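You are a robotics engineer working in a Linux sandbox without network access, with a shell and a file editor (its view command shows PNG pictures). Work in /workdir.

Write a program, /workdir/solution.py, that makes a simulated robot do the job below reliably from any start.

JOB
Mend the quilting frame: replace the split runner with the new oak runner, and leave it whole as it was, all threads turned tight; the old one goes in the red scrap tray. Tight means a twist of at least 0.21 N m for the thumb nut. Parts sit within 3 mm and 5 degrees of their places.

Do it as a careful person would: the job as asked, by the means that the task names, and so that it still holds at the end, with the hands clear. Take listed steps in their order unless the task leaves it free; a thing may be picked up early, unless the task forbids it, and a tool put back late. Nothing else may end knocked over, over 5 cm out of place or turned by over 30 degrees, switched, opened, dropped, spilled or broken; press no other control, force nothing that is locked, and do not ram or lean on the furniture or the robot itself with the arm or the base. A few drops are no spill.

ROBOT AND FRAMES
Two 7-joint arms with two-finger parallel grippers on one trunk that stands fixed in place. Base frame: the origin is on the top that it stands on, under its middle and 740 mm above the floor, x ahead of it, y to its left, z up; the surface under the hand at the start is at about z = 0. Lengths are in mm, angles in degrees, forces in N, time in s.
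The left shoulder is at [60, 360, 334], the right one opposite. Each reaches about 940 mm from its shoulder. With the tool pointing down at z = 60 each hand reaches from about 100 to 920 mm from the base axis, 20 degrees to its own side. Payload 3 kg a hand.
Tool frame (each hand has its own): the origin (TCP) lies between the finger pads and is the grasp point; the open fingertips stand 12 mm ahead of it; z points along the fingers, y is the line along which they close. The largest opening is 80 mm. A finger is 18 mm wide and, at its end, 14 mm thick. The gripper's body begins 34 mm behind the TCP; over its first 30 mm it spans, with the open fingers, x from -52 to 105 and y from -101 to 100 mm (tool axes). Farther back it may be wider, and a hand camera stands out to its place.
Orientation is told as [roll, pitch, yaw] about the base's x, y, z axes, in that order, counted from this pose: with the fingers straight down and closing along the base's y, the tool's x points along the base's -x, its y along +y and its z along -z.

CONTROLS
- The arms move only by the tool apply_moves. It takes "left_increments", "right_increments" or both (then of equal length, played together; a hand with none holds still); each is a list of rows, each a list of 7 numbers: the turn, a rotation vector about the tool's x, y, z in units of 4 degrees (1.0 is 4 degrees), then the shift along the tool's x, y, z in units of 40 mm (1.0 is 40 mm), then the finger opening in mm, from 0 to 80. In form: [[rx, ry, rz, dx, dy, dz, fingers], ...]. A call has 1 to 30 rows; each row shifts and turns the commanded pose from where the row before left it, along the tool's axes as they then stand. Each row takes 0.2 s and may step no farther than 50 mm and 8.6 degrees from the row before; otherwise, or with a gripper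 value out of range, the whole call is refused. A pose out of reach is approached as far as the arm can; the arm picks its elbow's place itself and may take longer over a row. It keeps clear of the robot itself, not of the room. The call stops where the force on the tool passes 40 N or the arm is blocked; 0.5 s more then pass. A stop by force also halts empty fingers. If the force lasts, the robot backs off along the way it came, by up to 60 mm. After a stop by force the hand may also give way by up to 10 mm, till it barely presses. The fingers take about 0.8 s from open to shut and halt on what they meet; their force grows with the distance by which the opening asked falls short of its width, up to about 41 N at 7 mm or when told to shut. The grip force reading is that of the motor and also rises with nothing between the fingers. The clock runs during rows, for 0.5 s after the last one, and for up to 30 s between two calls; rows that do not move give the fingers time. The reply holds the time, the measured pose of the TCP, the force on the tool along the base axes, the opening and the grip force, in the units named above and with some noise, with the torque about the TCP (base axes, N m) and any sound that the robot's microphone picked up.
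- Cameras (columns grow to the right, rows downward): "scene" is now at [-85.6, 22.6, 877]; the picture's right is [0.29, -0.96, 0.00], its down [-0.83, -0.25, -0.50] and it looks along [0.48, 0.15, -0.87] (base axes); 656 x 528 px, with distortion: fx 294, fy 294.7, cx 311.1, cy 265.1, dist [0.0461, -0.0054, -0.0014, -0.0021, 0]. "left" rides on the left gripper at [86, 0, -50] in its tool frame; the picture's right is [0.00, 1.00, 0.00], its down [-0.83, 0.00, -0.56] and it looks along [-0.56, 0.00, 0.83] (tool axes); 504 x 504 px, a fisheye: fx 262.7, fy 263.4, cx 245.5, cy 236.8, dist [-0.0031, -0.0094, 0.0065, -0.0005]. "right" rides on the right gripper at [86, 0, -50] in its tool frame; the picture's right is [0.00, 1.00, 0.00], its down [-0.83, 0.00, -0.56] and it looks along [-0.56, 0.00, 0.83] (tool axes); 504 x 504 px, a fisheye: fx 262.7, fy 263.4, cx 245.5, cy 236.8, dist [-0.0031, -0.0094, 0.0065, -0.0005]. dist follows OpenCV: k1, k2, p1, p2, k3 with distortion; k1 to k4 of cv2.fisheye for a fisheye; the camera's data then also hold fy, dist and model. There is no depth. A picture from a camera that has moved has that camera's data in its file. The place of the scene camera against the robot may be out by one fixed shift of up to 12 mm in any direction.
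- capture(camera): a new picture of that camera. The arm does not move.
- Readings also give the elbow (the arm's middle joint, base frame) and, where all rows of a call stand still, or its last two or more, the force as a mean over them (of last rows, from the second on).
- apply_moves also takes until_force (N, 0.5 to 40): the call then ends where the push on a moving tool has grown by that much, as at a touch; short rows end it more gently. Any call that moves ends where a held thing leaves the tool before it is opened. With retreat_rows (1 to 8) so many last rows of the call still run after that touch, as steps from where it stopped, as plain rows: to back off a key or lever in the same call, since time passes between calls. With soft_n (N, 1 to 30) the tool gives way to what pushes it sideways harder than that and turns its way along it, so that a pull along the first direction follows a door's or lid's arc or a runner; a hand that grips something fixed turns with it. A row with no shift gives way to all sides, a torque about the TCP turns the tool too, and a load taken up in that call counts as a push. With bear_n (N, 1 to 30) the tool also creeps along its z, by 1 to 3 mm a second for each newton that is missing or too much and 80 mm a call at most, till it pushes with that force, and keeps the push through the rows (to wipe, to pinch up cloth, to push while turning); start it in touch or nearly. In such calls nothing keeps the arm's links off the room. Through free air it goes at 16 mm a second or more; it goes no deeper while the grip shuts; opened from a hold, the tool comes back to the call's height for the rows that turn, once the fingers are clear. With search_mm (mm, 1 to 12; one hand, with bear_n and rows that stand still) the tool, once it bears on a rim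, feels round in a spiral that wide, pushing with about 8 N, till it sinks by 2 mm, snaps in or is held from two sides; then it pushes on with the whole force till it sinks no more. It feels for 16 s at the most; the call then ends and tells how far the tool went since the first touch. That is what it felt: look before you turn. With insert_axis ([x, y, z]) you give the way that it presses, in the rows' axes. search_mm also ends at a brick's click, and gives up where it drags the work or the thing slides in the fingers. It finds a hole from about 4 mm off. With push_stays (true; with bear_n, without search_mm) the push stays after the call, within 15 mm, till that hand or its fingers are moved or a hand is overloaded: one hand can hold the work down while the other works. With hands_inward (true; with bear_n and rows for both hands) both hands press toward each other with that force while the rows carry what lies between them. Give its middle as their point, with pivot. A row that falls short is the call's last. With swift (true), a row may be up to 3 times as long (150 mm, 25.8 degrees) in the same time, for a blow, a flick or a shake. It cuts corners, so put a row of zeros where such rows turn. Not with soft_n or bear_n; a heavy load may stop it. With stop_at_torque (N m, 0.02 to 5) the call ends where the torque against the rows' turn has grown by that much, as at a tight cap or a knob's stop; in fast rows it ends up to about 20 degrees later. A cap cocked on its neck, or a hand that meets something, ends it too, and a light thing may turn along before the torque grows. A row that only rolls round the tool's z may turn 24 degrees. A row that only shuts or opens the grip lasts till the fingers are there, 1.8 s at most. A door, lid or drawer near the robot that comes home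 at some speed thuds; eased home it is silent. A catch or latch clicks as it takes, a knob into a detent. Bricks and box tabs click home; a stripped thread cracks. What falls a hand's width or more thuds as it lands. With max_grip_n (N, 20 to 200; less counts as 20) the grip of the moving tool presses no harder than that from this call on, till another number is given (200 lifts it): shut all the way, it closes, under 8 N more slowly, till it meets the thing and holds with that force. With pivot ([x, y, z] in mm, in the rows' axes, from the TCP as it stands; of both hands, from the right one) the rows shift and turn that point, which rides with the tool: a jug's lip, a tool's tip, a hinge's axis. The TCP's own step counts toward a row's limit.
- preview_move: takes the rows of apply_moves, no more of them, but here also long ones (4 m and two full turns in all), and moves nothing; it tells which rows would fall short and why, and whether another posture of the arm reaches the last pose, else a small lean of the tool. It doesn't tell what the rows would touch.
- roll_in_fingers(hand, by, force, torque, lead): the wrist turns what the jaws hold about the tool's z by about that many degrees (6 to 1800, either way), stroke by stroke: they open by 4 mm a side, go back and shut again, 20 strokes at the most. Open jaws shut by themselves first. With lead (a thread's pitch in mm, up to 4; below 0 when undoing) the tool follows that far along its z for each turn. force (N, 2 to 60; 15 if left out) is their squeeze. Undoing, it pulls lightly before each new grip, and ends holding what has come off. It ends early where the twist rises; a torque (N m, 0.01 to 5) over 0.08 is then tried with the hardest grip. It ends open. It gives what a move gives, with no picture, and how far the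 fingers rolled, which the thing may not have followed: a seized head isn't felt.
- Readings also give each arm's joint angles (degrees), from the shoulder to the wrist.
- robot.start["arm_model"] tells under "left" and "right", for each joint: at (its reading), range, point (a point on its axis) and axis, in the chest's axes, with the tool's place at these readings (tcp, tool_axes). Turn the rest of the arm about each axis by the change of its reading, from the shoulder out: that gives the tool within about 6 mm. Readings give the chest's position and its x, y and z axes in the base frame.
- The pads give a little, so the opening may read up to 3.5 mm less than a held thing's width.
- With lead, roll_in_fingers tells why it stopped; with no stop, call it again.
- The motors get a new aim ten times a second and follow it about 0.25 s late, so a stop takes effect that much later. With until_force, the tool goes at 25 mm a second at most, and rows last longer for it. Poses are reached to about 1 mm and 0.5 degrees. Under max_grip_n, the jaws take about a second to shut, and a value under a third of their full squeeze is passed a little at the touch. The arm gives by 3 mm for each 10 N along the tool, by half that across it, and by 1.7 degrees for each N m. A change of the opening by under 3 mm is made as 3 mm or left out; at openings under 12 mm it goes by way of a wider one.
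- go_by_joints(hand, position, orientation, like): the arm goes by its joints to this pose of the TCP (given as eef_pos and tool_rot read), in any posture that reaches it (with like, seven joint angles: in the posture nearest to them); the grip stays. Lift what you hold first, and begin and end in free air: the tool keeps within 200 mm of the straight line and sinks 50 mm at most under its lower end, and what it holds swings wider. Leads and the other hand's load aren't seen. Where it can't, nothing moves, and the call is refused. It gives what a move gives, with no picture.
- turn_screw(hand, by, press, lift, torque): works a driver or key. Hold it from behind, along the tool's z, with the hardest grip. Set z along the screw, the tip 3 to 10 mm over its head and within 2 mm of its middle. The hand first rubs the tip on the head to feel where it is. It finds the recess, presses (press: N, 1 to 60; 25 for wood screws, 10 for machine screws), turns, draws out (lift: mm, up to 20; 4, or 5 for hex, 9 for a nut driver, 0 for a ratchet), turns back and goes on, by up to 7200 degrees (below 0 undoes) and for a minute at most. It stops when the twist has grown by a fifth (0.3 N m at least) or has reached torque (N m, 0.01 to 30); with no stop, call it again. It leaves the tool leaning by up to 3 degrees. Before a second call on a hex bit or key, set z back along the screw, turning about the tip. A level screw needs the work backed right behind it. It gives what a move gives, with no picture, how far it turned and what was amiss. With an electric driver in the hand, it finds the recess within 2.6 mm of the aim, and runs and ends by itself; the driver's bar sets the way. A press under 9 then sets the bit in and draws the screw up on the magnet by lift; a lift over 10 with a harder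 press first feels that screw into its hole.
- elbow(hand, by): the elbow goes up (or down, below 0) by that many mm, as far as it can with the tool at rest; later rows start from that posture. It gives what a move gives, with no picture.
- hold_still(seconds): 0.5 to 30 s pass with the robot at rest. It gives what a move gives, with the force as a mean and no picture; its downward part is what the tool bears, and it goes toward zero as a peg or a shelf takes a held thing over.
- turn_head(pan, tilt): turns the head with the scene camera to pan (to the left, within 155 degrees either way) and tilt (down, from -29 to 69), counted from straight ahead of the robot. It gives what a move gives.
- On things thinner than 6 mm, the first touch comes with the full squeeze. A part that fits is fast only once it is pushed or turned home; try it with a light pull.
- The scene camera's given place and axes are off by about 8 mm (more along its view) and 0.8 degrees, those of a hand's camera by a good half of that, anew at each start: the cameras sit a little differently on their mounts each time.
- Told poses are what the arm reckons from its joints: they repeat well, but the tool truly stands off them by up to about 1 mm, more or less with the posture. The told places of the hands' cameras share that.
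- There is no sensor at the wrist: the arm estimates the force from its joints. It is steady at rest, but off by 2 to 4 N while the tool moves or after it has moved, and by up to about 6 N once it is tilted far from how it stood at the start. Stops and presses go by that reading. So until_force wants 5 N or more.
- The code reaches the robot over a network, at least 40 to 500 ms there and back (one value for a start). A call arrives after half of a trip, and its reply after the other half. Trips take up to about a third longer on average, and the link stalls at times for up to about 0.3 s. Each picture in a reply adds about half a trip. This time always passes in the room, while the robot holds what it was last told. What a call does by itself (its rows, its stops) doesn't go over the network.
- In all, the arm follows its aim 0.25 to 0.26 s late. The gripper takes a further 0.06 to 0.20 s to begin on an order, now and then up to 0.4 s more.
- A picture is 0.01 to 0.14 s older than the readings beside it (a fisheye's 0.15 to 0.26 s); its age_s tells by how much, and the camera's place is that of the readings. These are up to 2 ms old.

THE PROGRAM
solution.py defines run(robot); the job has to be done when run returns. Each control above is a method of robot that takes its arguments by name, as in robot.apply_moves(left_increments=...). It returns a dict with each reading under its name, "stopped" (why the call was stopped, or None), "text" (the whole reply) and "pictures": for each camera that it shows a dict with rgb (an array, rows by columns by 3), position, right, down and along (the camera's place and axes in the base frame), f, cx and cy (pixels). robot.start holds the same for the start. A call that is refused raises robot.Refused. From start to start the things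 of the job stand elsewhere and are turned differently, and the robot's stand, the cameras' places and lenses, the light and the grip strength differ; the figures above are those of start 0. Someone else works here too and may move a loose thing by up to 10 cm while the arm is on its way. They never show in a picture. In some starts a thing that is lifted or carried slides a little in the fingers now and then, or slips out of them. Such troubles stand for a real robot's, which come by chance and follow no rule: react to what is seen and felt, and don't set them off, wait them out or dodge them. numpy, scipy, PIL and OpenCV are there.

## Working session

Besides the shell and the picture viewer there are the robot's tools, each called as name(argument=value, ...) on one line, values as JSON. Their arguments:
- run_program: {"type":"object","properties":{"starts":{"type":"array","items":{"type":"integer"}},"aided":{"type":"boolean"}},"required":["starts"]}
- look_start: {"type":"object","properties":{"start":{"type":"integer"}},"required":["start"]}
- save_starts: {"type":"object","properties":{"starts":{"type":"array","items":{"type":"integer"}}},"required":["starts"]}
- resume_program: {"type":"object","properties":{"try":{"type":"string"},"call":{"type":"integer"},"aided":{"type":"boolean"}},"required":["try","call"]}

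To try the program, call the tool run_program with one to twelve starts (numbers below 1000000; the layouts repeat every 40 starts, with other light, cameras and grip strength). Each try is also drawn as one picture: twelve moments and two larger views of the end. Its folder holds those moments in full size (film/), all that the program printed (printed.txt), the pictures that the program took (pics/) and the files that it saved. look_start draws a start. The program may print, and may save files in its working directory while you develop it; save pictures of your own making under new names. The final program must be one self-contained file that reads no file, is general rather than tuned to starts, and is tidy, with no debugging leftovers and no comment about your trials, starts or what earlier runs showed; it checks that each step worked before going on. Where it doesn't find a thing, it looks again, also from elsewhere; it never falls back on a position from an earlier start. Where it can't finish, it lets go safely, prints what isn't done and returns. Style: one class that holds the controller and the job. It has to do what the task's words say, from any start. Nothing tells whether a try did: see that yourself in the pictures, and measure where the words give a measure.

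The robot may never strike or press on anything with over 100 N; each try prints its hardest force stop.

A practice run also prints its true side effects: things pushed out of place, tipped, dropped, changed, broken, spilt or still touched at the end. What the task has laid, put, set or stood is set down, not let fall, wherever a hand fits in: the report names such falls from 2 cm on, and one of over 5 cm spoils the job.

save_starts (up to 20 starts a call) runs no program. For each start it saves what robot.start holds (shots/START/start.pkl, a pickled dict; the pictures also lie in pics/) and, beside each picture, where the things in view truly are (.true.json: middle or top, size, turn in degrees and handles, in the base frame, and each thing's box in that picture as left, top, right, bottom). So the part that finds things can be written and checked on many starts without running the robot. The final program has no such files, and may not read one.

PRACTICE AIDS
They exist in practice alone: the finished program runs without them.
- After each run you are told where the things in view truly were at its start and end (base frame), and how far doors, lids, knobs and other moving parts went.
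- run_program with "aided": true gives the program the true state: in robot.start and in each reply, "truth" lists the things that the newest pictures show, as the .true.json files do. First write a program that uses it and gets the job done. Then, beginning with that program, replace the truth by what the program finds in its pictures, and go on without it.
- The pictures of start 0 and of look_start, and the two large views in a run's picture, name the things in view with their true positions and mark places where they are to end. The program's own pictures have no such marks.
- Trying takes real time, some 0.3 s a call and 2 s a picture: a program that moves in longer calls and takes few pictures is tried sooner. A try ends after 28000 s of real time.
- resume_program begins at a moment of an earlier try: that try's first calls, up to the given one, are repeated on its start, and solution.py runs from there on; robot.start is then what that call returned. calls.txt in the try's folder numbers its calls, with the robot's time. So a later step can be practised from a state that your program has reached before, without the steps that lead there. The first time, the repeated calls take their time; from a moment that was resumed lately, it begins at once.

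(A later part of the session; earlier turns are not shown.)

```bash
cd /workdir; ls; ls tries 2>/dev/null | tail -30; cat dev/ed.py; cat dev/rp.py
```

```text
dev
pics
runs
shots
solution.py
start0
class Ed:
    def __init__(e, path='/workdir/dev/src/b_job.py'): e.path = path; e.s = open(path).read()
    def rep(e, old, new):
        assert e.s.count(old) == 1, (e.s.count(old), old)
        e.s = e.s.replace(old, new)
    def cut(e, start, end, new):
        assert e.s.count(start) == 1, (e.s.count(start), start)
        a = e.s.index(start); b = e.s.index(end, a)
        e.s = e.s[:a] + new + e.s[b:]
    def __enter__(e): return e
    def __exit__(e, t, *a):
        if t is None: open(e.path, 'w').write(e.s)
"""replay helpers: R = Run('008_start43'); R.view(55); R.mender(55)"""
import pickle, glob, numpy as np, cv2, types, sys
from types import SimpleNamespace
src = open('/workdir/dev/src/a_vision.py').read() + open('/workdir/dev/src/b_job.py').read()
ns = {}
exec(compile(src, 'sol', 'exec'), ns)
globals().update({k: v for k, v in ns.items() if not k.startswith('__')})
np.set_printoptions(precision=2, suppress=True, linewidth=200)
def P(T): return 'None' if T is None else '(%.1f %.1f %.1f y%.1f)' % (*T[:3, 3], heading(T))
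def F(r): return 'fit%s s%.2f n%.0f' % (P(r.pose), r.score, r.support)
class Run:
    def __init__(s, name):
        s.dir = '/workdir/runs/' + name
        s.log = pickle.load(open(s.dir + '/log.pkl', 'rb'))
        s.calls = s.log['calls']
    def captures(s, cam=None):
        return [i + 1 for i, c in enumerate(s.calls) if c[0] == 'capture' and (cam is None or c[1]['camera'] == cam)]
    def state(s, n):
        st = dict(s.log['start'])
        for c in s.calls[:n]: st.update(c[2])
        return st
    def pic(s, n):
        name, k, d, snap = s.calls[n - 1]
        p = dict(d['pictures'][k['camera']]); p['rgb'] = cv2.imdecode(p['rgb'], 1)
        return k['camera'], p
    def mender(s, n):
        """a FrameMender in the state of capture call n (1-based), and the view"""
        m = FrameMender(SimpleNamespace(start=s.log['start']))
        m.state = s.state(n)
        name, k, d, snap = s.calls[n - 1]
        m.stand = snap['stand']; m.correction = dict(snap['corr']); m.mount = dict(snap['mount'])
        for t, v in zip(m.parts, snap['parts']):
            vars(t).update(v)
        cam, p = s.pic(n)
        view = view_of(p, m.correction[cam])
        m.calibrated = {h for h in HANDS if m.correction[h].any()}
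        if s.log.get('maps'): m.maps = SimpleNamespace(**s.log['maps'])
        if cam != 'scene':
            view.hand = view.told @ np.linalg.inv(m.mount[cam])
            m.bias[cam] = np.linalg.inv(m.reading(cam)) @ view.hand
            view.blocks = [(hand_solids(m.state[cam + '_grip_width']), view.hand)]
            for t in m.parts:
                if t.grip is not None:
                    m.held[cam] = t
        view.name = cam
        return m, view
def draw(view, items=(), scale=2, crop=None):
    img = cv2.resize(view.lens['rgb'], None, fx=scale, fy=scale, interpolation=cv2.INTER_CUBIC)[..., ::-1].copy()
    cols = [(0, 255, 0), (255, 0, 255), (255, 255, 0), (0, 255, 255)]
    for (model, where), col in zip(items, cols):
        e = moved(where, seen_edges(view, model, where))
        for u, v in project(view, e[:, :3]):
            cv2.circle(img, (int(((u + .5) * scale - .5) * 16), int(((v + .5) * scale - .5) * 16)), 16, col, -1, cv2.LINE_AA, 4)
    if crop: img = img[crop[1] * scale:crop[3] * scale, crop[0] * scale:crop[2] * scale]
    return img
def label(img, t):
    cv2.putText(img, str(t), (4, 16), cv2.FONT_HERSHEY_SIMPLEX, 0.55, (0, 0, 0), 3); cv2.putText(img, str(t), (4, 16), cv2.FONT_HERSHEY_SIMPLEX, 0.55, (255, 255, 255), 1); return img
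def sheet(imgs, cols, path='/workdir/dev/out.png'):
    h = max(i.shape[0] for i in imgs); w = max(i.shape[1] for i in imgs)
    imgs = [np.pad(i, ((0, h - i.shape[0]), (0, w - i.shape[1]), (0, 0))) for i in imgs]
    while len(imgs) % cols: imgs.append(np.zeros_like(imgs[0]))
    cv2.imwrite(path, np.vstack([np.hstack(imgs[i:i + cols]) for i in range(0, len(imgs), cols)]))
ONE = lambda form: [(form, np.eye(4))]
```

```bash
cd /workdir/runs; ls | tail -16; for s in 54 55 58; do echo == $s; grep -a -n -E "tighten|stroke|held_twist|holds|Setback" 010_start$s/trace.txt | awk '/>tighten/{f=1} f' | cut -c1-170 | head -60; done
```

```text
009_start51
009_start52
009_start53
010_start54
010_start55
010_start56
010_start57
010_start58
010_start59
010_start60
010_start61
010_start62
010_start63
010_start64
010_start65
011_start65
== 54
313:  756.4 #417 >tighten thumb nut 1
318:  772.1 #427  stroke right thumb nut 1 -300.00 32.00 -> None (445.9 -135.6 104.3 y-72.1) F[-0.2, -1.0, -1.3] w27.2 g30 T-0.03 q102
319:  779.0 #428  stroke right thumb nut 1 -300.00 32.00 -> None (446.1 -136.1 103.6 y-73.4) F[0.0, -0.6, -2.8] w27.2 g30 T0.02 q103
320:  786.5 #429  stroke right thumb nut 1 -300.00 32.00 -> None (446.3 -135.6 101.6 y-73.9) F[0.4, -2.9, -1.5] w27.5 g30 T-0.23 q103
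321:  793.4 #430  stroke right thumb nut 1 -300.00 32.00 -> None (446.2 -136.1 102.2 y-73.6) F[-0.4, -0.5, -0.3] w27.2 g30 T0.05 q102
322:  800.8 #431  stroke right thumb nut 1 -300.00 32.00 -> None (446.0 -135.9 100.4 y-74.4) F[-1.7, -0.8, 2.7] w27.2 g31 T0.05 q103
323:  807.5 #432  stroke right thumb nut 1 -300.00 32.00 -> None (446.2 -135.9 98.4 y-74.6) F[0.3, -2.3, 0.1] w27.2 g31 T-0.06 q103
324:  814.5 #433  stroke right thumb nut 1 -300.00 32.00 -> None (446.2 -136.4 97.9 y-74.9) F[-1.3, -4.8, -1.3] w27.5 g30 T0.00 q103
325:  818.8 #434  stroke right thumb nut 1 -147.60 32.00 -> None (446.3 -136.1 98.3 y-73.8) F[1.2, -1.2, -0.5] w26.9 g29 T0.20 q102
326:  821.3 #435  stroke right thumb nut 1 -8 32.00 -> None (446.0 -135.4 97.8 y-74.1) F[0.6, -1.7, -1.1] w26.9 g30 T0.39 q103
327:  823.2 #437  held_twist right -> 0.23 
328:  825.3 #438  stroke right thumb nut 1 -8 32.00 -> None (446.5 -135.2 97.5 y-73.5) F[-1.5, -0.9, -0.9] w26.9 g30 T0.33 q102
329:  827.3 #440  held_twist right -> 0.19 
330:  829.3 #441  stroke right thumb nut 1 -8 32.00 -> None (445.9 -135.6 97.4 y-73.8) F[1.3, 0.2, -0.6] w26.9 g30 T0.39 q102
331:  831.3 #443  held_twist right -> 0.25 
332:  833.3 #444  stroke right thumb nut 1 -8 32.00 -> None (446.1 -135.1 98.2 y-73.5) F[0.6, -1.4, -2.3] w26.6 g30 T0.40 q102
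333:  835.3 #446  held_twist right -> 0.22 
334:  837.3 #447  stroke right thumb nut 1 -8 32.00 -> None (446.1 -135.4 98.2 y-73.4) F[0.6, 1.4, -0.8] w26.6 g30 T0.32 q102
335:  839.3 #449  held_twist right -> 0.24 
336:  842.9 #450  stroke right thumb nut 1 -120 32.00 -> None (445.6 -135.5 96.9 y-73.8) F[0.2, -0.7, -1.3] w26.9 g31 T0.14 q103
337:  844.9 #452  held_twist right -> 0.14 
338:  846.9 #453  stroke right thumb nut 1 -8 32.00 -> None (446.2 -136.1 98.1 y-74.0) F[2.6, -1.2, -2.8] w26.6 g30 T0.34 q103
339:  848.9 #455  held_twist right -> 0.16 
340:  851.1 #456  stroke right thumb nut 1 -8 32.00 -> None (446.0 -135.6 98.1 y-73.7) F[-0.7, -0.2, -0.4] w26.6 g29 T0.17 q103
341:  853.0 #458  held_twist right -> -0.01 
342:  855.3 #459  stroke right thumb nut 1 -8 32.00 -> None (445.9 -136.9 98.0 y-74.0) F[-0.8, -6.6, 2.8] w26.6 g28 T0.33 q103
343:  858.2 #461  held_twist right -> 0.10 
344:  860.3 #462  stroke right thumb nut 1 -8 32.00 -> None (445.8 -135.6 97.3 y-73.7) F[0.3, 0.6, 0.0] w26.9 g29 T0.13 q103
345:  862.3 #464  held_twist right -> 0.11 
346:  864.5 #465  stroke right thumb nut 1 -8 32.00 -> None (445.7 -135.7 97.6 y-73.3) F[-0.8, -2.5, -1.8] w26.9 g29 T0.22 q102
347:  866.5 #467  held_twist right -> 0.11 
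348:  870.1 #468  stroke right thumb nut 1 -120 32.00 -> None (445.5 -136.1 97.5 y-74.1) F[-2.0, -3.4, -0.5] w26.9 g32 T0.15 q103
349:  872.0 #470  held_twist right -> 0.12 
350:  874.3 #471  stroke right thumb nut 1 -8 32.00 -> None (446.2 -136.4 97.4 y-73.5) F[1.6, -0.9, -1.9] w26.9 g28 T0.04 q102
351:  876.3 #473  held_twist right -> 0.01 
352:  878.4 #474  stroke right thumb nut 1 -8 32.00 -> None (446.4 -136.2 97.6 y-73.7) F[0.4, -1.6, -0.2] w26.9 g29 T0.09 q103
353:  880.5 #476  held_twist right -> 0.06 
354:  882.6 #477  stroke right thumb nut 1 -8 32.00 -> None (446.2 -136.4 98.2 y-73.8) F[-0.3, -0.6, -3.0] w26.6 g29 T0.14 q103
355:  884.6 #479  held_twist right -> 0.20 
356:  886.6 #480  stroke right thumb nut 1 -8 32.00 -> None (445.9 -136.2 98.2 y-73.8) F[-0.8, -1.6, 1.9] w26.6 g29 T0.27 q103
357:  889.5 #482  held_twist right -> 0.27 
361:thumb nut 1 holds 0.27 N m
362:  892.6 #486 tighten -> None 
388:  938.2 #523 >tighten thumb nut 2
393:  954.4 #534  stroke left thumb nut 2 -300.00 32.00 -> None (297.4 -184.2 104.6 y95.9) F[-1.8, 0.7, -0.1] w27.2 g30 T-0.01 q-183
394:  961.2 #535  stroke left thumb nut 2 -300.00 32.00 -> None (297.7 -184.3 103.2 y81.7) F[-3.7, 0.2, -0.3] w27.2 g31 T-0.14 q-196
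395:  967.8 #536  stroke left thumb nut 2 -300.00 32.00 -> None (298.0 -184.0 102.3 y80.9) F[-0.7, 2.5, 0.0] w27.2 g30 T-0.25 q-196
396:  974.6 #537  stroke left thumb nut 2 -300.00 32.00 -> None (297.9 -183.9 101.5 y80.3) F[-0.8, 2.6, -0.9] w27.2 g30 T-0.10 q-197
397:  981.3 #538  stroke left thumb nut 2 -300.00 32.00 -> None (297.8 -184.2 100.0 y80.3) F[-1.3, 1.2, -0.8] w27.2 g31 T-0.09 q-197
398:  988.1 #539  stroke left thumb nut 2 -300.00 32.00 -> None (298.2 -184.2 98.7 y79.6) F[-2.7, 1.4, -0.4] w26.9 g30 T-0.14 q-197
399:  995.0 #540  stroke left thumb nut 2 -300.00 32.00 -> None (297.6 -184.3 97.7 y79.7) F[-2.4, -0.3, -0.8] w26.9 g30 T-0.18 q-196
400:  999.5 #541  stroke left thumb nut 2 -147.60 32.00 -> None (297.3 -184.6 98.6 y79.5) F[-3.0, -0.5, 0.7] w27.2 g32 T0.28 q-197
401: 1001.8 #542  stroke left thumb nut 2 -8 32.00 -> None (297.7 -184.4 97.1 y80.1) F[-0.7, -0.8, 0.5] w27.2 g32 T0.14 q-196
402: 1003.7 #544  held_twist left -> 0.18 
403: 1005.8 #545  stroke left thumb nut 2 -8 32.00 -> None (297.8 -184.2 97.6 y80.5) F[0.4, -0.8, -0.3] w27.2 g32 T0.29 q-196
404: 1007.8 #547  held_twist left -> 0.39 
408:thumb nut 2 holds 0.39 N m
409: 1011.0 #551 tighten -> None 
435: 1050.6 #584 >tighten thumb nut 3
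440: 1064.8 #594  stroke left thumb nut 3 -300.00 32.00 -> None (369.2 101.1 103.7 y122.8) F[-0.8, -3.2, 0.3] w26.9 g31 T-0.08 q-192
== 55
313:  794.4 #408 >tighten thumb nut 1
318:  811.0 #418  stroke right thumb nut 1 -300.00 32.00 -> None (398.4 103.2 104.5 y-48.5) F[2.6, 0.7, -0.1] w26.8 g26 T-0.11 q93
319:  818.0 #419  stroke right thumb nut 1 -300.00 32.00 -> None (398.4 103.5 104.2 y-58.2) F[2.6, 0.0, 0.5] w27.4 g26 T-0.23 q102
320:  825.2 #420  stroke right thumb nut 1 -300.00 32.00 -> None (398.2 103.3 102.6 y-59.4) F[0.9, 0.6, -0.2] w27.4 g26 T-0.15 q103
321:  832.3 #421  stroke right thumb nut 1 -300.00 32.00 -> None (398.1 103.5 101.3 y-59.2) F[-0.1, 0.1, 0.9] w27.4 g29 T-0.24 q102
322:  839.3 #422  stroke right thumb nut 1 -300.00 32.00 -> None (398.3 103.3 100.1 y-60.4) F[-0.4, -3.3, 1.1] w27.4 g26 T-0.20 q103
323:  846.1 #423  stroke right thumb nut 1 -300.00 32.00 -> None (397.4 103.8 100.2 y-60.3) F[1.9, 0.5, 0.5] w27.4 g26 T-0.10 q103
324:  853.0 #424  stroke right thumb nut 1 -300.00 32.00 -> None (398.1 103.8 98.0 y-60.5) F[3.2, -0.6, 0.3] w27.4 g26 T-0.12 q103
325:  858.1 #425  stroke right thumb nut 1 -147.60 32.00 -> None (397.6 104.2 98.4 y-60.0) F[1.9, 0.7, 0.1] w26.6 g25 T-0.06 q103
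326:  860.7 #426  stroke right thumb nut 1 -8 32.00 -> None (398.2 103.3 98.1 y-60.1) F[3.0, -2.8, 0.2] w26.6 g28 T0.13 q103
327:  862.9 #428  held_twist right -> 0.13 
328:  865.3 #429  stroke right thumb nut 1 -8 32.00 -> None (397.9 102.7 98.0 y-59.9) F[1.2, -2.0, 1.4] w26.6 g28 T0.09 q102
329:  868.0 #431  held_twist right -> 0.22 
330:  870.2 #432  stroke right thumb nut 1 -8 32.00 -> None (397.6 104.3 97.9 y-60.1) F[0.4, 1.0, 1.3] w26.8 g27 T0.16 q103
331:  872.4 #434  held_twist right -> 0.32 
335:thumb nut 1 holds 0.32 N m
336:  875.9 #438 tighten -> None 
361:  915.0 #471 >tighten thumb nut 2
366:  932.0 #481  stroke right thumb nut 2 -300.00 32.00 -> None (455.6 -41.0 105.2 y-63.0) F[-0.3, 0.0, -0.8] w27.0 g26 T-0.16 q99
367:  939.0 #482  stroke right thumb nut 2 -300.00 32.00 -> None (455.4 -41.3 103.6 y-66.3) F[-1.5, 1.2, 1.4] w26.6 g25 T-0.12 q102
368:  946.0 #483  stroke right thumb nut 2 -300.00 32.00 -> None (455.8 -40.9 103.0 y-68.0) F[0.5, 0.1, 0.0] w26.6 g26 T-0.14 q104
369:  953.0 #484  stroke right thumb nut 2 -300.00 32.00 -> None (456.0 -42.4 101.0 y-68.0) F[2.7, -1.6, -0.4] w26.8 g25 T-0.28 q103
370:  960.0 #485  stroke right thumb nut 2 -300.00 32.00 -> None (455.7 -41.4 100.9 y-68.4) F[-0.5, 0.4, 0.4] w26.6 g26 T-0.18 q104
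371:  967.2 #486  stroke right thumb nut 2 -300.00 32.00 -> None (455.4 -41.3 100.1 y-68.5) F[-0.3, 0.8, 1.5] w26.6 g26 T-0.17 q103
372:  974.0 #487  stroke right thumb nut 2 -300.00 32.00 -> None (455.7 -41.4 98.5 y-68.3) F[0.2, 1.0, 2.1] w26.6 g26 T-0.24 q102
373:  979.1 #488  stroke right thumb nut 2 -147.60 32.00 -> None (455.4 -41.9 98.2 y-68.9) F[0.3, -2.2, 0.3] w27.4 g25 T-0.08 q103
374:  982.2 #489  stroke right thumb nut 2 -8 32.00 -> None (455.3 -41.5 98.2 y-68.2) F[0.0, -1.4, 0.1] w27.4 g27 T0.08 q103
375:  984.4 #491  held_twist right -> 0.15 
376:  987.5 #492  stroke right thumb nut 2 -8 32.00 -> None (455.3 -41.5 98.1 y-68.1) F[1.1, 0.3, 0.6] w27.4 g28 T-0.12 q103
377:  989.6 #494  held_twist right -> 0.17 
378:  992.5 #495  stroke right thumb nut 2 -8 32.00 -> None (455.3 -41.7 99.0 y-68.2) F[-1.8, -0.5, 1.7] w27.4 g26 T-0.03 q103
379:  995.1 #497  held_twist right -> 0.01 
380:  997.9 #498  stroke right thumb nut 2 -8 32.00 -> None (455.2 -41.7 97.7 y-67.8) F[-3.2, -1.4, 2.1] w27.4 g27 T0.04 q103
381: 1000.3 #500  held_twist right -> 0.13 
382: 1003.2 #501  stroke right thumb nut 2 -8 32.00 -> None (455.5 -41.5 98.5 y-67.7) F[0.0, 0.6, 0.6] w27.4 g26 T-0.15 q103
383: 1005.4 #503  held_twist right -> 0.08 
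384: 1009.4 #504  stroke right thumb nut 2 -120 32.00 -> None (455.3 -41.8 98.4 y-68.0) F[0.4, -1.2, 0.7] w27.4 g24 T-0.10 q103
385: 1011.8 #506  held_twist right -> 0.06 
386: 1014.7 #507  stroke right thumb nut 2 -8 32.00 -> None (455.7 -41.2 98.2 y-67.5) F[-0.4, 1.0, -0.8] w27.4 g25 T0.14 q103
387: 1016.9 #509  held_twist right -> 0.08 
388: 1019.7 #510  stroke right thumb nut 2 -8 32.00 -> None (455.8 -41.5 98.2 y-67.5) F[0.7, 2.8, 1.0] w27.2 g28 T0.02 q103
389: 1021.9 #512  held_twist right -> 0.06 
390: 1024.6 #513  stroke right thumb nut 2 -8 32.00 -> None (455.7 -41.3 98.2 y-67.8) F[-0.5, -0.4, 1.7] w27.4 g25 T0.00 q103
391: 1026.7 #515  held_twist right -> 0.13 
392: 1029.6 #516  stroke right thumb nut 2 -8 32.00 -> None (455.7 -41.3 98.2 y-67.1) F[-0.2, -0.1, 1.1] w27.2 g27 T0.04 q103
393: 1031.8 #518  held_twist right -> 0.00 
394: 1034.6 #519  stroke right thumb nut 2 -8 32.00 -> None (455.7 -41.3 98.2 y-66.9) F[-0.9, -0.1, 0.3] w27.2 g27 T-0.01 q102
395: 1036.8 #521  held_twist right -> 0.20 
396: 1041.3 #522  stroke right thumb nut 2 -120 32.00 -> None (455.6 -41.6 98.3 y-66.9) F[1.1, 0.8, -0.5] w27.2 g26 T-0.04 q103
397: 1043.5 #524  held_twist right -> 0.07 
398: 1046.1 #525  stroke right thumb nut 2 -8 32.00 -> None (455.4 -41.0 98.2 y-66.9) F[0.8, 1.0, 0.9] w27.2 g27 T0.01 q103
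399: 1048.3 #527  held_twist right -> 0.09 
400: 1051.2 #528  stroke right thumb nut 2 -8 32.00 -> None (455.4 -41.5 98.2 y-66.8) F[-1.0, 1.4, 2.7] w27.0 g27 T0.17 q103
401: 1053.4 #530  held_twist right -> 0.09 
402: 1056.5 #531  stroke right thumb nut 2 -8 32.00 -> None (455.2 -41.1 98.2 y-66.5) F[2.3, 0.6, 1.2] w27.0 g27 T0.06 q103
403: 1058.7 #533  held_twist right -> 0.13 
404: 1061.5 #534  stroke right thumb nut 2 -8 32.00 -> None (455.6 -41.4 98.2 y-66.2) F[0.5, 0.7, -0.5] w27.0 g28 T-0.03 q102
405: 1063.7 #536  held_twist right -> 0.16 
406: 1066.6 #537  stroke right thumb nut 2 -8 32.00 -> None (455.5 -41.3 98.3 y-66.3) F[-0.7, 1.2, 0.4] w27.0 g27 T0.09 q103
407: 1068.8 #539  held_twist right -> 0.29 
== 58
354:  848.2 #498 >tighten thumb nut 1
359:  859.8 #504  stroke left thumb nut 1 -300.00 32.00 -> None (634.5 369.9 105.1 y162.5) F[0.1, -2.2, 0.6] w26.7 g28 T0.08 q-180
360:  866.6 #505  stroke left thumb nut 1 -300.00 32.00 -> None (634.0 370.1 103.6 y145.3) F[-4.8, 0.1, -0.3] w27.3 g30 T-0.03 q-196
361:  873.3 #506  stroke left thumb nut 1 -300.00 32.00 -> None (634.1 370.2 102.4 y144.1) F[-1.3, 1.6, -0.6] w27.3 g29 T-0.09 q-197
362:  880.2 #507  stroke left thumb nut 1 -300.00 32.00 -> None (633.3 370.2 101.5 y143.6) F[-3.3, -0.2, -0.6] w27.3 g28 T-0.06 q-197
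363:  887.2 #508  stroke left thumb nut 1 -300.00 32.00 -> None (634.1 370.3 100.3 y144.1) F[-1.1, 0.1, -0.3] w27.3 g29 T0.02 q-196
364:  894.1 #509  stroke left thumb nut 1 -300.00 32.00 -> None (634.1 370.2 100.0 y143.4) F[0.2, 0.5, 0.1] w27.3 g29 T-0.02 q-197
365:  901.0 #510  stroke left thumb nut 1 -300.00 32.00 -> None (634.0 369.9 97.7 y143.4) F[-2.4, -1.1, 0.0] w27.3 g29 T-0.06 q-197
366:  905.2 #511  stroke left thumb nut 1 -147.60 32.00 -> None (634.0 369.6 98.9 y143.5) F[1.4, -3.5, -0.1] w27.3 g30 T0.34 q-196
367:  907.7 #512  stroke left thumb nut 1 -8 32.00 -> None (634.1 370.4 97.5 y143.1) F[-1.2, -0.8, -0.6] w27.6 g31 T0.34 q-197
368:  909.7 #514  held_twist left -> 0.05 
369:  912.4 #515  stroke left thumb nut 1 -8 32.00 -> None (633.7 370.9 98.0 y143.1) F[-0.5, -1.7, 0.1] w27.6 g31 T0.33 q-197
370:  914.3 #517  held_twist left -> 0.20 
371:  916.6 #518  stroke left thumb nut 1 -8 32.00 -> None (633.7 370.8 98.0 y143.4) F[-0.2, -1.4, -0.2] w27.3 g31 T0.16 q-197
372:  918.6 #520  held_twist left -> 0.25 
373:  920.9 #521  stroke left thumb nut 1 -8 32.00 -> None (634.6 370.6 97.9 y143.1) F[0.0, -0.2, 0.0] w27.3 g31 T0.18 q-197
374:  922.8 #523  held_twist left -> 0.18 
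375:  925.1 #524  stroke left thumb nut 1 -8 32.00 -> None (634.6 370.3 98.6 y142.9) F[0.0, -0.3, 0.4] w27.3 g31 T0.21 q-197
376:  927.1 #526  held_twist left -> 0.25 
377:  931.0 #527  stroke left thumb nut 1 -120 32.00 -> None (634.3 370.4 98.2 y142.8) F[-1.9, 0.0, 0.4] w27.6 g29 T0.17 q-198
378:  932.9 #529  held_twist left -> 0.01 
379:  935.2 #530  stroke left thumb nut 1 -8 32.00 -> None (634.0 370.8 97.6 y143.8) F[0.4, 1.3, -0.6] w27.3 g31 T0.11 q-197
380:  937.4 #532  held_twist left -> 0.25 
381:  939.8 #533  stroke left thumb nut 1 -8 32.00 -> None (634.1 370.6 98.0 y144.1) F[0.4, 1.0, -0.1] w27.3 g31 T0.14 q-196
382:  941.8 #535  held_twist left -> 0.06 
383:  944.1 #536  stroke left thumb nut 1 -8 32.00 -> None (634.2 370.7 97.8 y143.8) F[0.4, 0.4, 0.4] w27.3 g31 T-0.04 q-196
384:  946.1 #538  held_twist left -> -0.04 
385:  948.9 #539  stroke left thumb nut 1 -8 32.00 -> None (633.8 370.5 98.0 y143.5) F[1.8, -1.9, -0.3] w27.3 g31 T-0.06 q-197
386:  950.9 #541  held_twist left -> -0.13 
387:  953.1 #542  stroke left thumb nut 1 -8 32.00 -> None (634.2 371.2 98.7 y143.6) F[-0.1, 0.6, -0.2] w27.3 g31 T0.12 q-197
388:  955.1 #544  held_twist left -> 0.09 
389:  959.0 #545  stroke left thumb nut 1 -120 32.00 -> None (633.4 370.5 98.0 y143.4) F[-0.2, -3.3, -0.3] w27.3 g29 T0.12 q-197
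390:  960.9 #547  held_twist left -> -0.07 
391:  963.2 #548  stroke left thumb nut 1 -8 32.00 -> None (633.4 371.3 97.6 y143.9) F[0.5, 1.0, -0.7] w27.3 g31 T0.21 q-197
392:  965.2 #550  held_twist left -> 0.20 
393:  967.5 #551  stroke left thumb nut 1 -8 32.00 -> None (633.4 371.1 97.8 y144.1) F[-0.1, 0.2, 0.7] w27.3 g31 T0.29 q-196
394:  969.6 #553  held_twist left -> 0.10 
395:  971.9 #554  stroke left thumb nut 1 -8 32.00 -> None (633.5 371.0 98.0 y143.8) F[-0.1, 0.6, -0.1] w27.3 g31 T0.16 q-197
396:  973.9 #556  held_twist left -> 0.02 
397:  976.1 #557  stroke left thumb nut 1 -8 32.00 -> None (633.3 371.5 98.0 y144.1) F[-0.7, 1.1, 0.8] w27.3 g32 T0.35 q-196
398:  978.1 #559  held_twist left -> 0.24 
399:  980.4 #560  stroke left thumb nut 1 -8 32.00 -> None (633.4 371.1 98.4 y144.2) F[-0.6, 0.5, 0.5] w27.0 g31 T0.33 q-196
400:  982.4 #562  held_twist left -> 0.11 
401:  986.3 #563  stroke left thumb nut 1 -120 32.00 -> None (633.8 370.6 98.4 y143.9) F[0.6, 0.5, -0.1] w27.3 g29 T0.23 q-196
402:  988.2 #565  held_twist left -> 0.14 
403:  990.5 #566  stroke left thumb nut 1 -8 32.00 -> None (633.5 371.3 98.3 y142.7) F[0.0, -1.2, 2.6] w27.3 g31 T0.27 q-197
404:  992.5 #568  held_twist left -> 0.11 
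405:  994.7 #569  stroke left thumb nut 1 -8 32.00 -> None (633.4 371.1 98.8 y143.1) F[1.5, 0.0, -0.2] w27.0 g32 T0.30 q-197
406:  996.7 #571  held_twist left -> 0.14 
407:  999.0 #572  stroke left thumb nut 1 -8 32.00 -> None (633.5 371.5 97.8 y144.1) F[0.5, -0.8, -0.7] w27.3 g31 T0.24 q-196
408: 1001.0 #574  held_twist left -> 0.13 
409: 1003.2 #575  stroke left thumb nut 1 -8 32.00 -> None (633.7 371.5 98.1 y143.9) F[-0.3, -0.2, 0.0] w27.3 g32 T0.17 q-197
410: 1005.2 #577  held_twist left -> 0.28 
414:thumb nut 1 holds 0.28 N m
415: 1008.4 #581 tighten -> None 
435:Setback: thumb nut 2 did not go onto the studs.
446:Setback: thumb nut 2 did not go onto the studs.
462: 1084.2 #646 >tighten thumb nut 2
467: 1099.5 #656  stroke left thumb nut 2 -300.00 32.00 -> None (515.3 268.3 105.9 y150.9) F[-0.6, 1.2, -0.2] w27.0 g28 T-0.13 q-191
468: 1107.2 #657  stroke left thumb nut 2 -300.00 32.00 -> None (515.2 268.3 103.5 y144.4) F[-0.5, 1.0, 0.0] w26.7 g28 T0.00 q-196
```

```bash
cd /workdir/runs; ls 010_start54 | head; cat 010_start54/printed.txt | tail -20 | cut -c1-600; sed -n 1,312p 010_start54/trace.txt | cut -c1-160 | head -150
```

```text
calls.txt
film
film.png
log.pkl
pics
printed.txt
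solution.py
trace.txt
Setback: thumb nut 2 slipped out of the fingers.
thumb nut 1 holds 0.27 N m
thumb nut 2 holds 0.39 N m
Setback: thumb nut 3 did not come tight.
Setback: thumb nut 3 did not come tight.
Setback: thumb nut 3 did not come tight.
thumb nut 3 holds 0.28 N m
thumb nut 4 holds 0.29 N m
The frame is mended.
    4.7 #3   recognise view (400.0 50.0 0.0 y0.0) 480 4.00 90 [20,20,5,0.50] -> fit(351.4 -38.6 -18.4 y-71.4) s0.77 n653 d0.75 
    4.7 #3   >calibrate right
   11.2 #6    recognise view (351.4 -38.6 0.0 y-71.4) 130 3.00 -> fit(334.6 -50.6 0.2 y-71.2) s0.89 n723 d0.11 
   11.2 #6    redness view (334.6 -50.6 0.2 y-71.2) -> 0.23 
   16.2 #9    recognise view (334.6 -50.6 0.2 y-71.2) 130 3.00 -> fit(339.1 -44.2 0.5 y-71.2) s0.87 n724 d0.11 
   16.2 #9    redness view (339.1 -44.2 0.5 y-71.2) -> 0.14 
   21.8 #12   recognise view (339.1 -44.2 0.5 y-71.2) 130 3.00 -> fit(335.0 -38.4 0.3 y-71.2) s0.91 n708 d0.08 
   21.8 #12   redness view (335.0 -38.4 0.3 y-71.2) -> 0.28 
   26.9 #15   recognise view (335.0 -38.4 0.3 y-71.2) 130 3.00 -> fit(328.1 -39.3 0.1 y-71.2) s0.94 n823 d0.11 
   26.9 #15   redness view (328.1 -39.3 0.1 y-71.2) -> 0.26 
   32.3 #18   recognise view (328.1 -39.3 0.1 y-71.2) 130 3.00 -> fit(326.0 -46.6 0.0 y-71.2) s0.91 n809 d0.10 
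   32.3 #18   redness view (326.0 -46.6 0.0 y-71.2) -> 0.32 
   32.3 #18  calibrate -> True 
   32.3 #18  >survey
   39.6 #20   recognise view (332.4 -44.1 0.0 y-71.4) 130 4.00 -> fit(351.4 -38.6 -18.3 y-71.5) s0.77 n654 d0.75 
   39.6 #20    recognise view (400.0 50.0 0.0 y0.0) 480 4.00 90 [20,20,5,0.50] f -> fit(699.0 22.0 -7.4 y-82.1) s0.88 n186 d2.52 
   39.6 #20   see_loose view scrap tray 480 90 -> True 
   39.6 #20    recognise view (400.0 50.0 0.0 y0.0) 480 4.00 90 [20,20,5,0.50] f -> fit(567.3 28.5 0.3 y-90.5) s0.79 n145 d2.75 
   39.6 #20   see_loose view new runner 480 90 -> True 
   39.6 #20  survey -> None 
   39.6 #20  plan_slides f -> [] 
   39.6 #20  keep_spot stretcher 1 -> None (292.4 235.9 0.0 y18.6)
   39.6 #20  keep_spot stretcher 2 -> None (652.4 -224.1 0.0 y176.1)
   39.6 #20  keep_spot thumb nut 1 -> None (472.4 -244.1 0.0 y0.0)
   39.6 #20  keep_spot thumb nut 2 -> None (372.4 -284.1 0.0 y0.0)
   39.6 #20  keep_spot thumb nut 3 -> None (172.4 -104.1 0.0 y0.0)
   39.6 #20  keep_spot thumb nut 4 -> None (532.4 -304.1 0.0 y0.0)
   39.6 #20  >transfer thumb nut 1 spot
   39.6 #20   >take thumb nut 1 spot
   52.1 #24    see_frame view -> True (332.2 -44.1 0.2 y-71.4)
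   52.1 #24    see_mounted view thumb nut 1 [1,1,0.10,0.05] -> fit(445.9 -137.8 82.2 y-71.4) s0.78 n39 d0.20 
   54.6 #26    settle right (445.9 -137.8 115.2 y30.0) -> None [-0.12 -0.16 -0.17  0.08  0.09  0.13]
   56.7 #27    touch_down right 97.16 8.00 -> 97.33 (445.8 -137.9 97.3 y29.9) F[-1.3, -1.2, -1.5] w44.2
   61.9 #28     stroke right thumb nut 1 300.00 200.00 -> None (446.3 -136.7 98.3 y-132.5) F[0.6, -1.0, -1.8] w27.2 g39 T-0.17 q-187
   68.4 #29     stroke right thumb nut 1 300.00 200.00 -> None (446.2 -136.4 100.4 y-122.3) F[0.8, -1.6, 0.0] w26.9 g39 T0.03 q-198
   75.1 #30     stroke right thumb nut 1 300.00 200.00 -> None (446.3 -136.5 101.5 y-122.3) F[1.2, -1.6, -0.3] w26.9 g39 T0.07 q-197
   81.7 #31     stroke right thumb nut 1 300.00 200.00 -> None (446.2 -137.0 102.4 y-122.2) F[0.4, -3.7, -0.4] w26.9 g39 T-0.03 q-198
   88.2 #32     stroke right thumb nut 1 300.00 200.00 -> None (446.2 -136.8 103.3 y-122.4) F[0.6, -2.4, 0.7] w26.9 g39 T-0.01 q-198
   94.9 #33     stroke right thumb nut 1 300.00 200.00 -> None (446.3 -136.6 104.1 y-122.5) F[0.3, -1.0, -0.1] w26.9 g39 T0.02 q-198
  101.3 #34     stroke right thumb nut 1 300.00 200.00 -> None (446.4 -136.8 105.6 y-122.4) F[1.3, -2.3, -0.1] w26.9 g39 T0.11 q-199
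  107.8 #35     stroke right thumb nut 1 300.00 200.00 -> None (446.7 -136.5 105.4 y-122.5) F[-0.5, 1.7, -1.3] w27.2 g39 T-0.13 q-199
  114.3 #36     stroke right thumb nut 1 300.00 200.00 -> None (446.6 -136.3 106.0 y-122.5) F[0.9, -0.7, -1.2] w26.9 g39 T0.03 q-199
  115.2 #38     see_mounted view thumb nut 1 [2,2,1,0.10] -> fit(446.2 -138.0 89.5 y-71.4) s0.82 n24 d0.82 
  115.2 #38    unscrew right thumb nut 1 -> None (446.2 -137.9 105.8 y-122.7) F[0.8, -0.7, -1.8] w26.9
  116.4 #40    follow view thumb nut 1 -> None [ -0.02   0.1  -16.24  -0.     0.    -0.  ] looks [  0.16   0.11 -16.37  -0.01   0.14   0.  ]
  119.0 #42   take -> right 
  119.0 #42   >lay_down right spot
  123.2 #45    follow view thumb nut 1 -> None [ -0.02   0.1  -16.24  -0.     0.    -0.  ] looks [  0.16   0.11 -16.37  -0.01   0.14   0.  ]
  131.7 #48    touch_down right 10.24 -> 16.55 (471.9 -244.1 16.5 y124.9) F[0.7, -0.3, -0.8] w26.9
  132.8 #49    let_go right 0.00 -> None (471.9 -244.1 16.5 y124.9) F[0.5, -0.3, -0.9] w33.9
  134.9 #52     recognise view (471.8 -244.2 0.0 y124.9) 40 2.00 0 [10,10,1.50,0.10] f -> fit(472.3 -244.4 0.6 y124.8) s0.89 n44 d0.67 
  134.9 #52    see_loose view thumb nut 1 40 -> True 
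  134.9 #52   lay_down -> None 
  134.9 #52  transfer -> None 
  134.9 #52  >transfer thumb nut 2 spot
  134.9 #52   >take thumb nut 2 spot
  134.9 #52    >calibrate left
  144.9 #57     recognise view (332.2 -44.1 0.0 y-71.4) 130 3.00 -> fit(328.1 -46.6 -0.9 y-71.7) s0.89 n783 d0.11 
  150.5 #60     recognise view (328.1 -46.6 -0.9 y-71.7) 130 3.00 -> fit(327.7 -41.5 -1.5 y-71.7) s0.88 n666 d0.08 
  155.1 #63     recognise view (327.7 -41.5 -1.5 y-71.7) 130 3.00 -> fit(332.5 -39.6 -0.5 y-71.7) s0.88 n654 d0.09 
  160.0 #66     recognise view (332.5 -39.6 -0.5 y-71.7) 130 3.00 -> fit(336.8 -42.1 -1.2 y-71.7) s0.92 n809 d0.10 
  165.2 #69     recognise view (336.8 -42.1 -1.2 y-71.7) 130 3.00 -> fit(335.5 -47.5 -1.1 y-71.7) s0.88 n707 d0.09 
  165.2 #69    calibrate -> True 
  174.7 #73    see_frame view -> True (332.1 -43.4 0.5 y-71.4)
  174.7 #73    see_mounted view thumb nut 2 [1,1,0.10,0.05] -> fit(298.0 -186.8 82.5 y-71.4) s0.75 n38 d0.19 
  176.4 #74    settle left (298.0 -186.8 115.5 y-60.0) -> None [ 0.17 -0.06  0.05  0.06 -0.04  0.13]
  178.2 #75    touch_down left 97.51 8.00 -> 98.06 (298.3 -186.7 98.1 y-60.1) F[-0.7, -0.9, 1.3] w44.2
  184.1 #76     stroke left thumb nut 2 300.00 200.00 -> None (298.8 -186.3 99.1 y37.2) F[-0.7, 2.5, 0.5] w26.6 g39 T-0.03 q95
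  190.6 #77     stroke left thumb nut 2 300.00 200.00 -> None (298.1 -187.5 100.8 y45.5) F[-0.7, -0.3, 0.4] w26.9 g38 T-0.11 q102
  197.1 #78     stroke left thumb nut 2 300.00 200.00 -> None (298.4 -187.4 101.6 y45.5) F[-0.2, -1.6, -0.9] w26.9 g39 T-0.22 q102
  203.6 #79     stroke left thumb nut 2 300.00 200.00 -> None (298.7 -187.4 102.8 y46.7) F[-0.1, -2.9, -0.5] w26.9 g39 T-0.06 q104
  210.1 #80     stroke left thumb nut 2 300.00 200.00 -> None (298.5 -187.0 103.3 y46.8) F[-0.7, -1.4, -0.5] w27.2 g39 T-0.17 q104
  216.8 #81     stroke left thumb nut 2 300.00 200.00 -> None (298.6 -187.1 104.3 y46.6) F[-1.0, -1.0, -1.0] w27.2 g40 T-0.07 q104
  223.4 #82     stroke left thumb nut 2 300.00 200.00 -> None (298.8 -187.2 106.7 y46.8) F[-0.1, -2.5, -0.3] w26.9 g39 T-0.13 q104
  229.9 #83     stroke left thumb nut 2 300.00 200.00 -> None (298.5 -187.1 106.2 y46.6) F[0.7, -1.6, -0.2] w26.9 g38 T-0.15 q103
  236.4 #84     stroke left thumb nut 2 300.00 200.00 -> None (298.7 -187.4 106.6 y47.0) F[-1.2, -1.3, 3.3] w26.9 g39 T-0.03 q104
  237.3 #86     see_mounted view thumb nut 2 [2,2,1,0.10] -> fit(298.0 -186.7 89.8 y-71.4) s0.84 n26 d0.71 
  237.3 #86    unscrew left thumb nut 2 -> None (298.1 -186.6 106.0 y46.9) F[-1.3, -1.2, 3.0] w26.9
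  238.5 #88    follow view thumb nut 2 -> None [ -0.05   0.08 -16.21   0.    -0.    -0.  ] looks [  0.13   0.11 -16.35   0.05  -0.02  -0.  ]
  242.4 #91    let_go left 0 -> None (297.4 -186.6 150.1 y46.5) F[0.9, -1.2, -2.6] w33.9
Setback: thumb nut 2 slipped out of the fingers.
  242.4 #91  >transfer thumb nut 2 spot
  242.4 #91   >take thumb nut 2 spot
  242.4 #91    >find_lost thumb nut 2
  248.5 #94     see_frame view 30 -> True (332.1 -43.3 -0.1 y-71.3)
  253.0 #97     see_frame view 30 -> True (332.2 -43.0 0.1 y-71.3)
  253.0 #97    find_lost -> None 
  259.4 #100    recognise view (298.1 -186.5 89.9 y1.0) 130 2.00 0 [10,10,1.50,0.10] f -> fit(298.4 -186.8 90.2 y0.9) s0.88 n44 d0.48 
  259.4 #100   see_loose view thumb nut 2 -> True 
  262.9 #104    recognise view (298.4 -186.8 90.2 y0.9) 130 2.00 0 [10,10,1.50,0.10] f -> fit(297.9 -186.8 89.7 y1.6) s0.82 n41 d0.56 
  262.9 #104   see_loose view thumb nut 2 -> True 
  268.1 #109   settle left (297.9 -186.8 122.7 y150.0) -> None [ 0.08 -0.03  0.04 -0.07 -0.17  0.24]
  270.0 #110   touch_down left 104.74 8.00 -> 104.61 (298.0 -186.1 104.6 y150.3) F[0.9, -0.7, 0.1] w44.2
  272.3 #113   follow view thumb nut 2 -> None [ -0.23   0.09 -15.09  -0.07  -0.17  -0.26] looks [  0.03   0.04 -15.3   -0.06   0.07  -0.26]
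  274.9 #115  take -> left 
  274.9 #115  >lay_down left spot
  277.7 #118   follow view thumb nut 2 -> None [ -0.23   0.09 -15.09  -0.07  -0.17  -0.26] looks [  0.03   0.04 -15.3   -0.06   0.07  -0.26]
  286.6 #121   touch_down left 9.09 -> 15.39 (373.0 -285.1 15.4 y129.6) F[-0.6, -1.0, 0.0] w27.2
  287.7 #122   let_go left 0.00 -> None (372.7 -284.1 15.4 y129.6) F[-1.0, -1.0, -0.6] w34.2
  289.9 #125    recognise view (373.1 -285.4 0.0 y129.4) 40 2.00 0 [10,10,1.50,0.10] f -> fit(373.3 -285.0 0.6 y129.0) s0.82 n41 d0.63 
  289.9 #125   see_loose view thumb nut 2 40 -> True 
  289.9 #125  lay_down -> None 
  289.9 #125 transfer -> None 
  289.9 #125 >transfer thumb nut 3 spot
  289.9 #125  >take thumb nut 3 spot
  296.5 #130   see_frame view -> True (332.5 -42.8 0.3 y-71.4)
  296.5 #130   see_mounted view thumb nut 3 [1,1,0.10,0.05] -> fit(366.5 100.6 82.3 y-71.4) s0.74 n37 d0.18 
  298.1 #131   settle left (366.5 100.6 115.3 y150.0) -> None [ 0.02  0.04  0.01  0.01 -0.03 -0.01]
  300.0 #132   touch_down left 97.29 8.00 -> 97.38 (366.6 100.3 97.4 y150.0) F[-0.8, -0.2, 0.6] w44.2
  304.5 #133    stroke left thumb nut 3 300.00 200.00 -> None (367.1 102.0 98.9 y63.7) F[1.5, 1.7, 0.8] w26.6 g39 T-0.07 q99
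  311.8 #134    stroke left thumb nut 3 300.00 200.00 -> None (366.8 100.8 100.7 y67.7) F[-0.4, -0.1, -1.3] w26.6 g40 T-0.22 q104
  318.5 #135    stroke left thumb nut 3 300.00 200.00 -> None (367.1 100.9 101.3 y67.7) F[-0.1, -1.2, -0.4] w26.6 g39 T-0.08 q104
  326.0 #136    stroke left thumb nut 3 300.00 200.00 -> None (367.1 101.3 101.8 y67.6) F[0.7, -0.8, -0.5] w26.6 g39 T-0.03 q105
  333.4 #137    stroke left thumb nut 3 300.00 200.00 -> None (366.6 101.0 104.8 y67.6) F[-0.6, -0.5, 1.4] w26.6 g39 T-0.20 q105
  340.2 #138    stroke left thumb nut 3 300.00 200.00 -> None (366.6 100.8 104.1 y67.9) F[0.1, -0.8, -0.4] w26.6 g38 T-0.01 q106
  346.9 #139    stroke left thumb nut 3 300.00 200.00 -> None (366.7 100.7 105.1 y67.9) F[0.2, -0.9, -0.3] w26.6 g39 T-0.08 q107
  353.6 #140    stroke left thumb nut 3 300.00 200.00 -> None (366.6 101.2 105.7 y67.7) F[0.4, -1.4, 0.0] w26.6 g39 T-0.11 q107
  360.3 #141    stroke left thumb nut 3 300.00 200.00 -> None (366.6 100.7 106.4 y67.9) F[-0.2, -0.5, -0.2] w26.6 g40 T-0.21 q109
  361.2 #143    see_mounted view thumb nut 3 [2,2,1,0.10] -> fit(366.2 101.3 89.9 y-71.4) s0.72 n22 d0.65 
  361.2 #143   unscrew left thumb nut 3 -> None (366.0 100.8 106.3 y67.7) F[-0.3, -0.6, -0.2] w26.6
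  362.4 #145   follow view thumb nut 3 -> None [  0.03   0.02 -16.13  -0.     0.     0.  ] looks [  0.15  -0.   -16.25   0.     0.47   0.  ]
  365.1 #147  take -> left 
  365.1 #147  >lay_down left spot
  368.1 #150   follow view thumb nut 3 -> None [  0.03   0.02 -16.13  -0.     0.     0.  ] looks [  0.15  -0.   -16.25   0.     0.47   0.  ]
  376.6 #153   touch_down left 10.13 -> 17.01 (172.5 -104.0 17.0 y21.0) F[0.5, 0.1, 1.3] w26.6
  378.1 #154   let_go left 0.00 -> None (172.5 -104.0 17.0 y21.0) F[0.5, -0.1, 0.7] w34.6
  380.3 #157    recognise view (172.5 -104.0 0.0 y21.0) 40 2.00 0 [10,10,1.50,0.10] f -> fit(172.9 -103.6 0.8 y21.9) s0.82 n41 d0.67 
  380.3 #157   see_loose view thumb nut 3 40 -> True 
  380.3 #157  lay_down -> None 
  380.3 #157 transfer -> None 
  380.3 #157 >transfer thumb nut 4 spot
  380.3 #157  >take thumb nut 4 spot
  390.8 #163   see_frame view -> True (332.3 -43.0 0.2 y-71.4)
  390.8 #163   see_mounted view thumb nut 4 [1,1,0.10,0.05] -> fit(218.5 50.5 82.2 y-71.4) s0.83 n41 d0.17 
  392.3 #164   settle right (218.5 50.5 115.2 y60.0) -> None [ 0.29 -0.01  0.94 -0.09 -0.09 -0.01]
  394.2 #165   touch_down right 97.21 8.00 -> 98.46 (218.1 50.3 98.5 y60.0) F[0.7, -0.2, 0.2] w44.2
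  399.1 #166    stroke right thumb nut 4 300.00 200.00 -> None (218.5 51.6 99.3 y-93.9) F[-0.2, -1.1, -0.7] w26.6 g39 T-0.04 q-186
  405.8 #167    stroke right thumb nut 4 300.00 200.00 -> None (218.1 52.3 100.0 y-82.9) F[-2.1, -1.1, -1.4] w27.2 g39 T0.00 q-196
  412.2 #168    stroke right thumb nut 4 300.00 200.00 -> None (218.4 51.8 101.2 y-82.5) F[-2.1, -3.0, 1.0] w27.2 g39 T-0.04 q-197
  419.0 #169    stroke right thumb nut 4 300.00 200.00 -> None (218.2 52.2 102.1 y-82.6) F[0.0, -0.1, -4.1] w27.2 g40 T-0.11 q-197
  425.7 #170    stroke right thumb nut 4 300.00 200.00 -> None (217.9 52.2 104.1 y-82.3) F[0.5, -1.8, -0.6] w27.2 g40 T-0.01 q-198
  432.1 #171    stroke right thumb nut 4 300.00 200.00 -> None (218.0 51.8 104.4 y-82.6) F[-1.0, -1.3, -1.7] w27.2 g39 T0.14 q-199
  438.6 #172    stroke right thumb nut 4 300.00 200.00 -> None (218.2 51.6 105.3 y-82.4) F[1.0, 0.4, -2.1] w27.2 g40 T-0.07 q-199
  445.1 #173    stroke right thumb nut 4 300.00 200.00 -> None (218.2 52.2 106.2 y-82.6) F[1.4, -0.3, -0.4] w26.9 g39 T0.07 q-199
  451.8 #174    stroke right thumb nut 4 300.00 200.00 -> None (218.1 52.1 105.4 y-82.3) F[-0.6, -1.0, -0.4] w27.2 g39 T-0.03 q-199
  452.7 #176    see_mounted view thumb nut 4 [2,2,1,0.10] -> fit(218.5 51.1 89.7 y-71.4) s0.82 n26 d0.94 
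  452.7 #176   unscrew right thumb nut 4 -> None (218.3 51.0 105.0 y-82.5) F[-0.5, -0.9, -0.6] w27.2
  453.9 #178   follow view thumb nut 4 -> None [ -0.02   0.15 -15.29   0.     0.    -0.  ] looks [  0.14   0.18 -15.4    0.03   0.04   0.  ]
  456.5 #180  take -> right 
  456.5 #180  >lay_down right spot
```

```bash
cd /workdir/runs; grep -l roll_in_fingers */calls.txt | head -20; for d in $(grep -l roll_in_fingers */calls.txt | head -6); do echo == $d; grep -a -i -A3 "roll" $(dirname $d)/printed.txt | cut -c1-420 | head -24; done
```

```text
004_start2/calls.txt
007_start2/calls.txt
007_start22/calls.txt
== 004_start2/calls.txt
fingers rolled: -981.0
strokes: 7
time_s: 157.4
left_eef_pos: [513.6, 141.1, 291.0]
--
fingers rolled: -900.0
strokes: 6
time_s: 188.9
left_eef_pos: [513.6, 141.0, 291.0]
--
fingers rolled: -360.0
strokes: 3
stopped: it has come off its thread and is still held
move [ 447.5 -174.3  136.5] [ -0.1   0.1 -97.3] -> t 189.9 [447.3, -174.2, 137.7] [0.0, 0.1, -97.2] F [0.6, -0.7, -2.9] T [0.01, 0.03, -0.13] w 26.6 36.7 q [-62.7, 25.6, 82.5, 148.0, -44.8, 37.3, -205.5] None []
== 007_start2/calls.txt
roll -> t 87.7 [478.6, -15.1, 94.6] [0.0, 0.1, 29.1] F [-0.1, 0.1, -0.9] T 0.02 w 41.8 0.1 q [41, 22, -2, 129, 1, 29, 10] the twist at the wrist rose to the torque asked for {'fingers rolled': 206.0, 'strokes': 5}
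   NUT [479.0, -15.0, 90.0] -16.0 stand [([342.0, -70.0, 48.0], -10.0)]
move [478.6 -15.1  94.6] [  0.    0.  124.5] -> t 90.8 [478.6, -14.8, 95.1] [0.1, 0.0, 124.6] F [-1.1, -0.5, -0.8] T 0.18 w 37.8 0.1 q [22, 23, 17, 128, -13, 30, -76] None {}
fingers 0 -> t 92.0 [478.4, -14.9, 95.0] [0.1, 0.0, 124.4] F [-0.3, 1.2, -0.7] T 0.14 w 26.9 36.7 q [22, 23, 16, 128, -13, 30, -76] None {}
== 007_start22/calls.txt
roll -> t 116.5 [388.2, 103.4, 96.4] [0.0, -0.2, -163.3] F [-0.5, -0.2, 0.9] T -0.04 w 41.8 0.1 q [38, 26, 17, 123, -13, 33, -133] the twist at the wrist rose to the torque asked for {'fingers rolled': 347.0, 'strokes': 6}
   NUT [388.0, 103.0, 90.0] 3.0 stand [([271.0, 14.0, 48.0], 6.0)]
move [388.2 103.4  96.4] [  0.    0.  139.5] -> t 119.3 [388.1, 102.9, 96.5] [0.0, -0.2, 139.0] F [0.1, -0.6, 1.5] T 0.04 w 37.8 0.1 q [47, 25, 7, 124, -6, 32, -81] None {}
fingers 0 -> t 120.6 [388.3, 103.0, 96.6] [0.0, -0.2, 139.2] F [1.6, 1.3, 1.5] T 0.04 w 26.6 46.9 q [47, 25, 8, 123, -6, 32, -81] None {}
```

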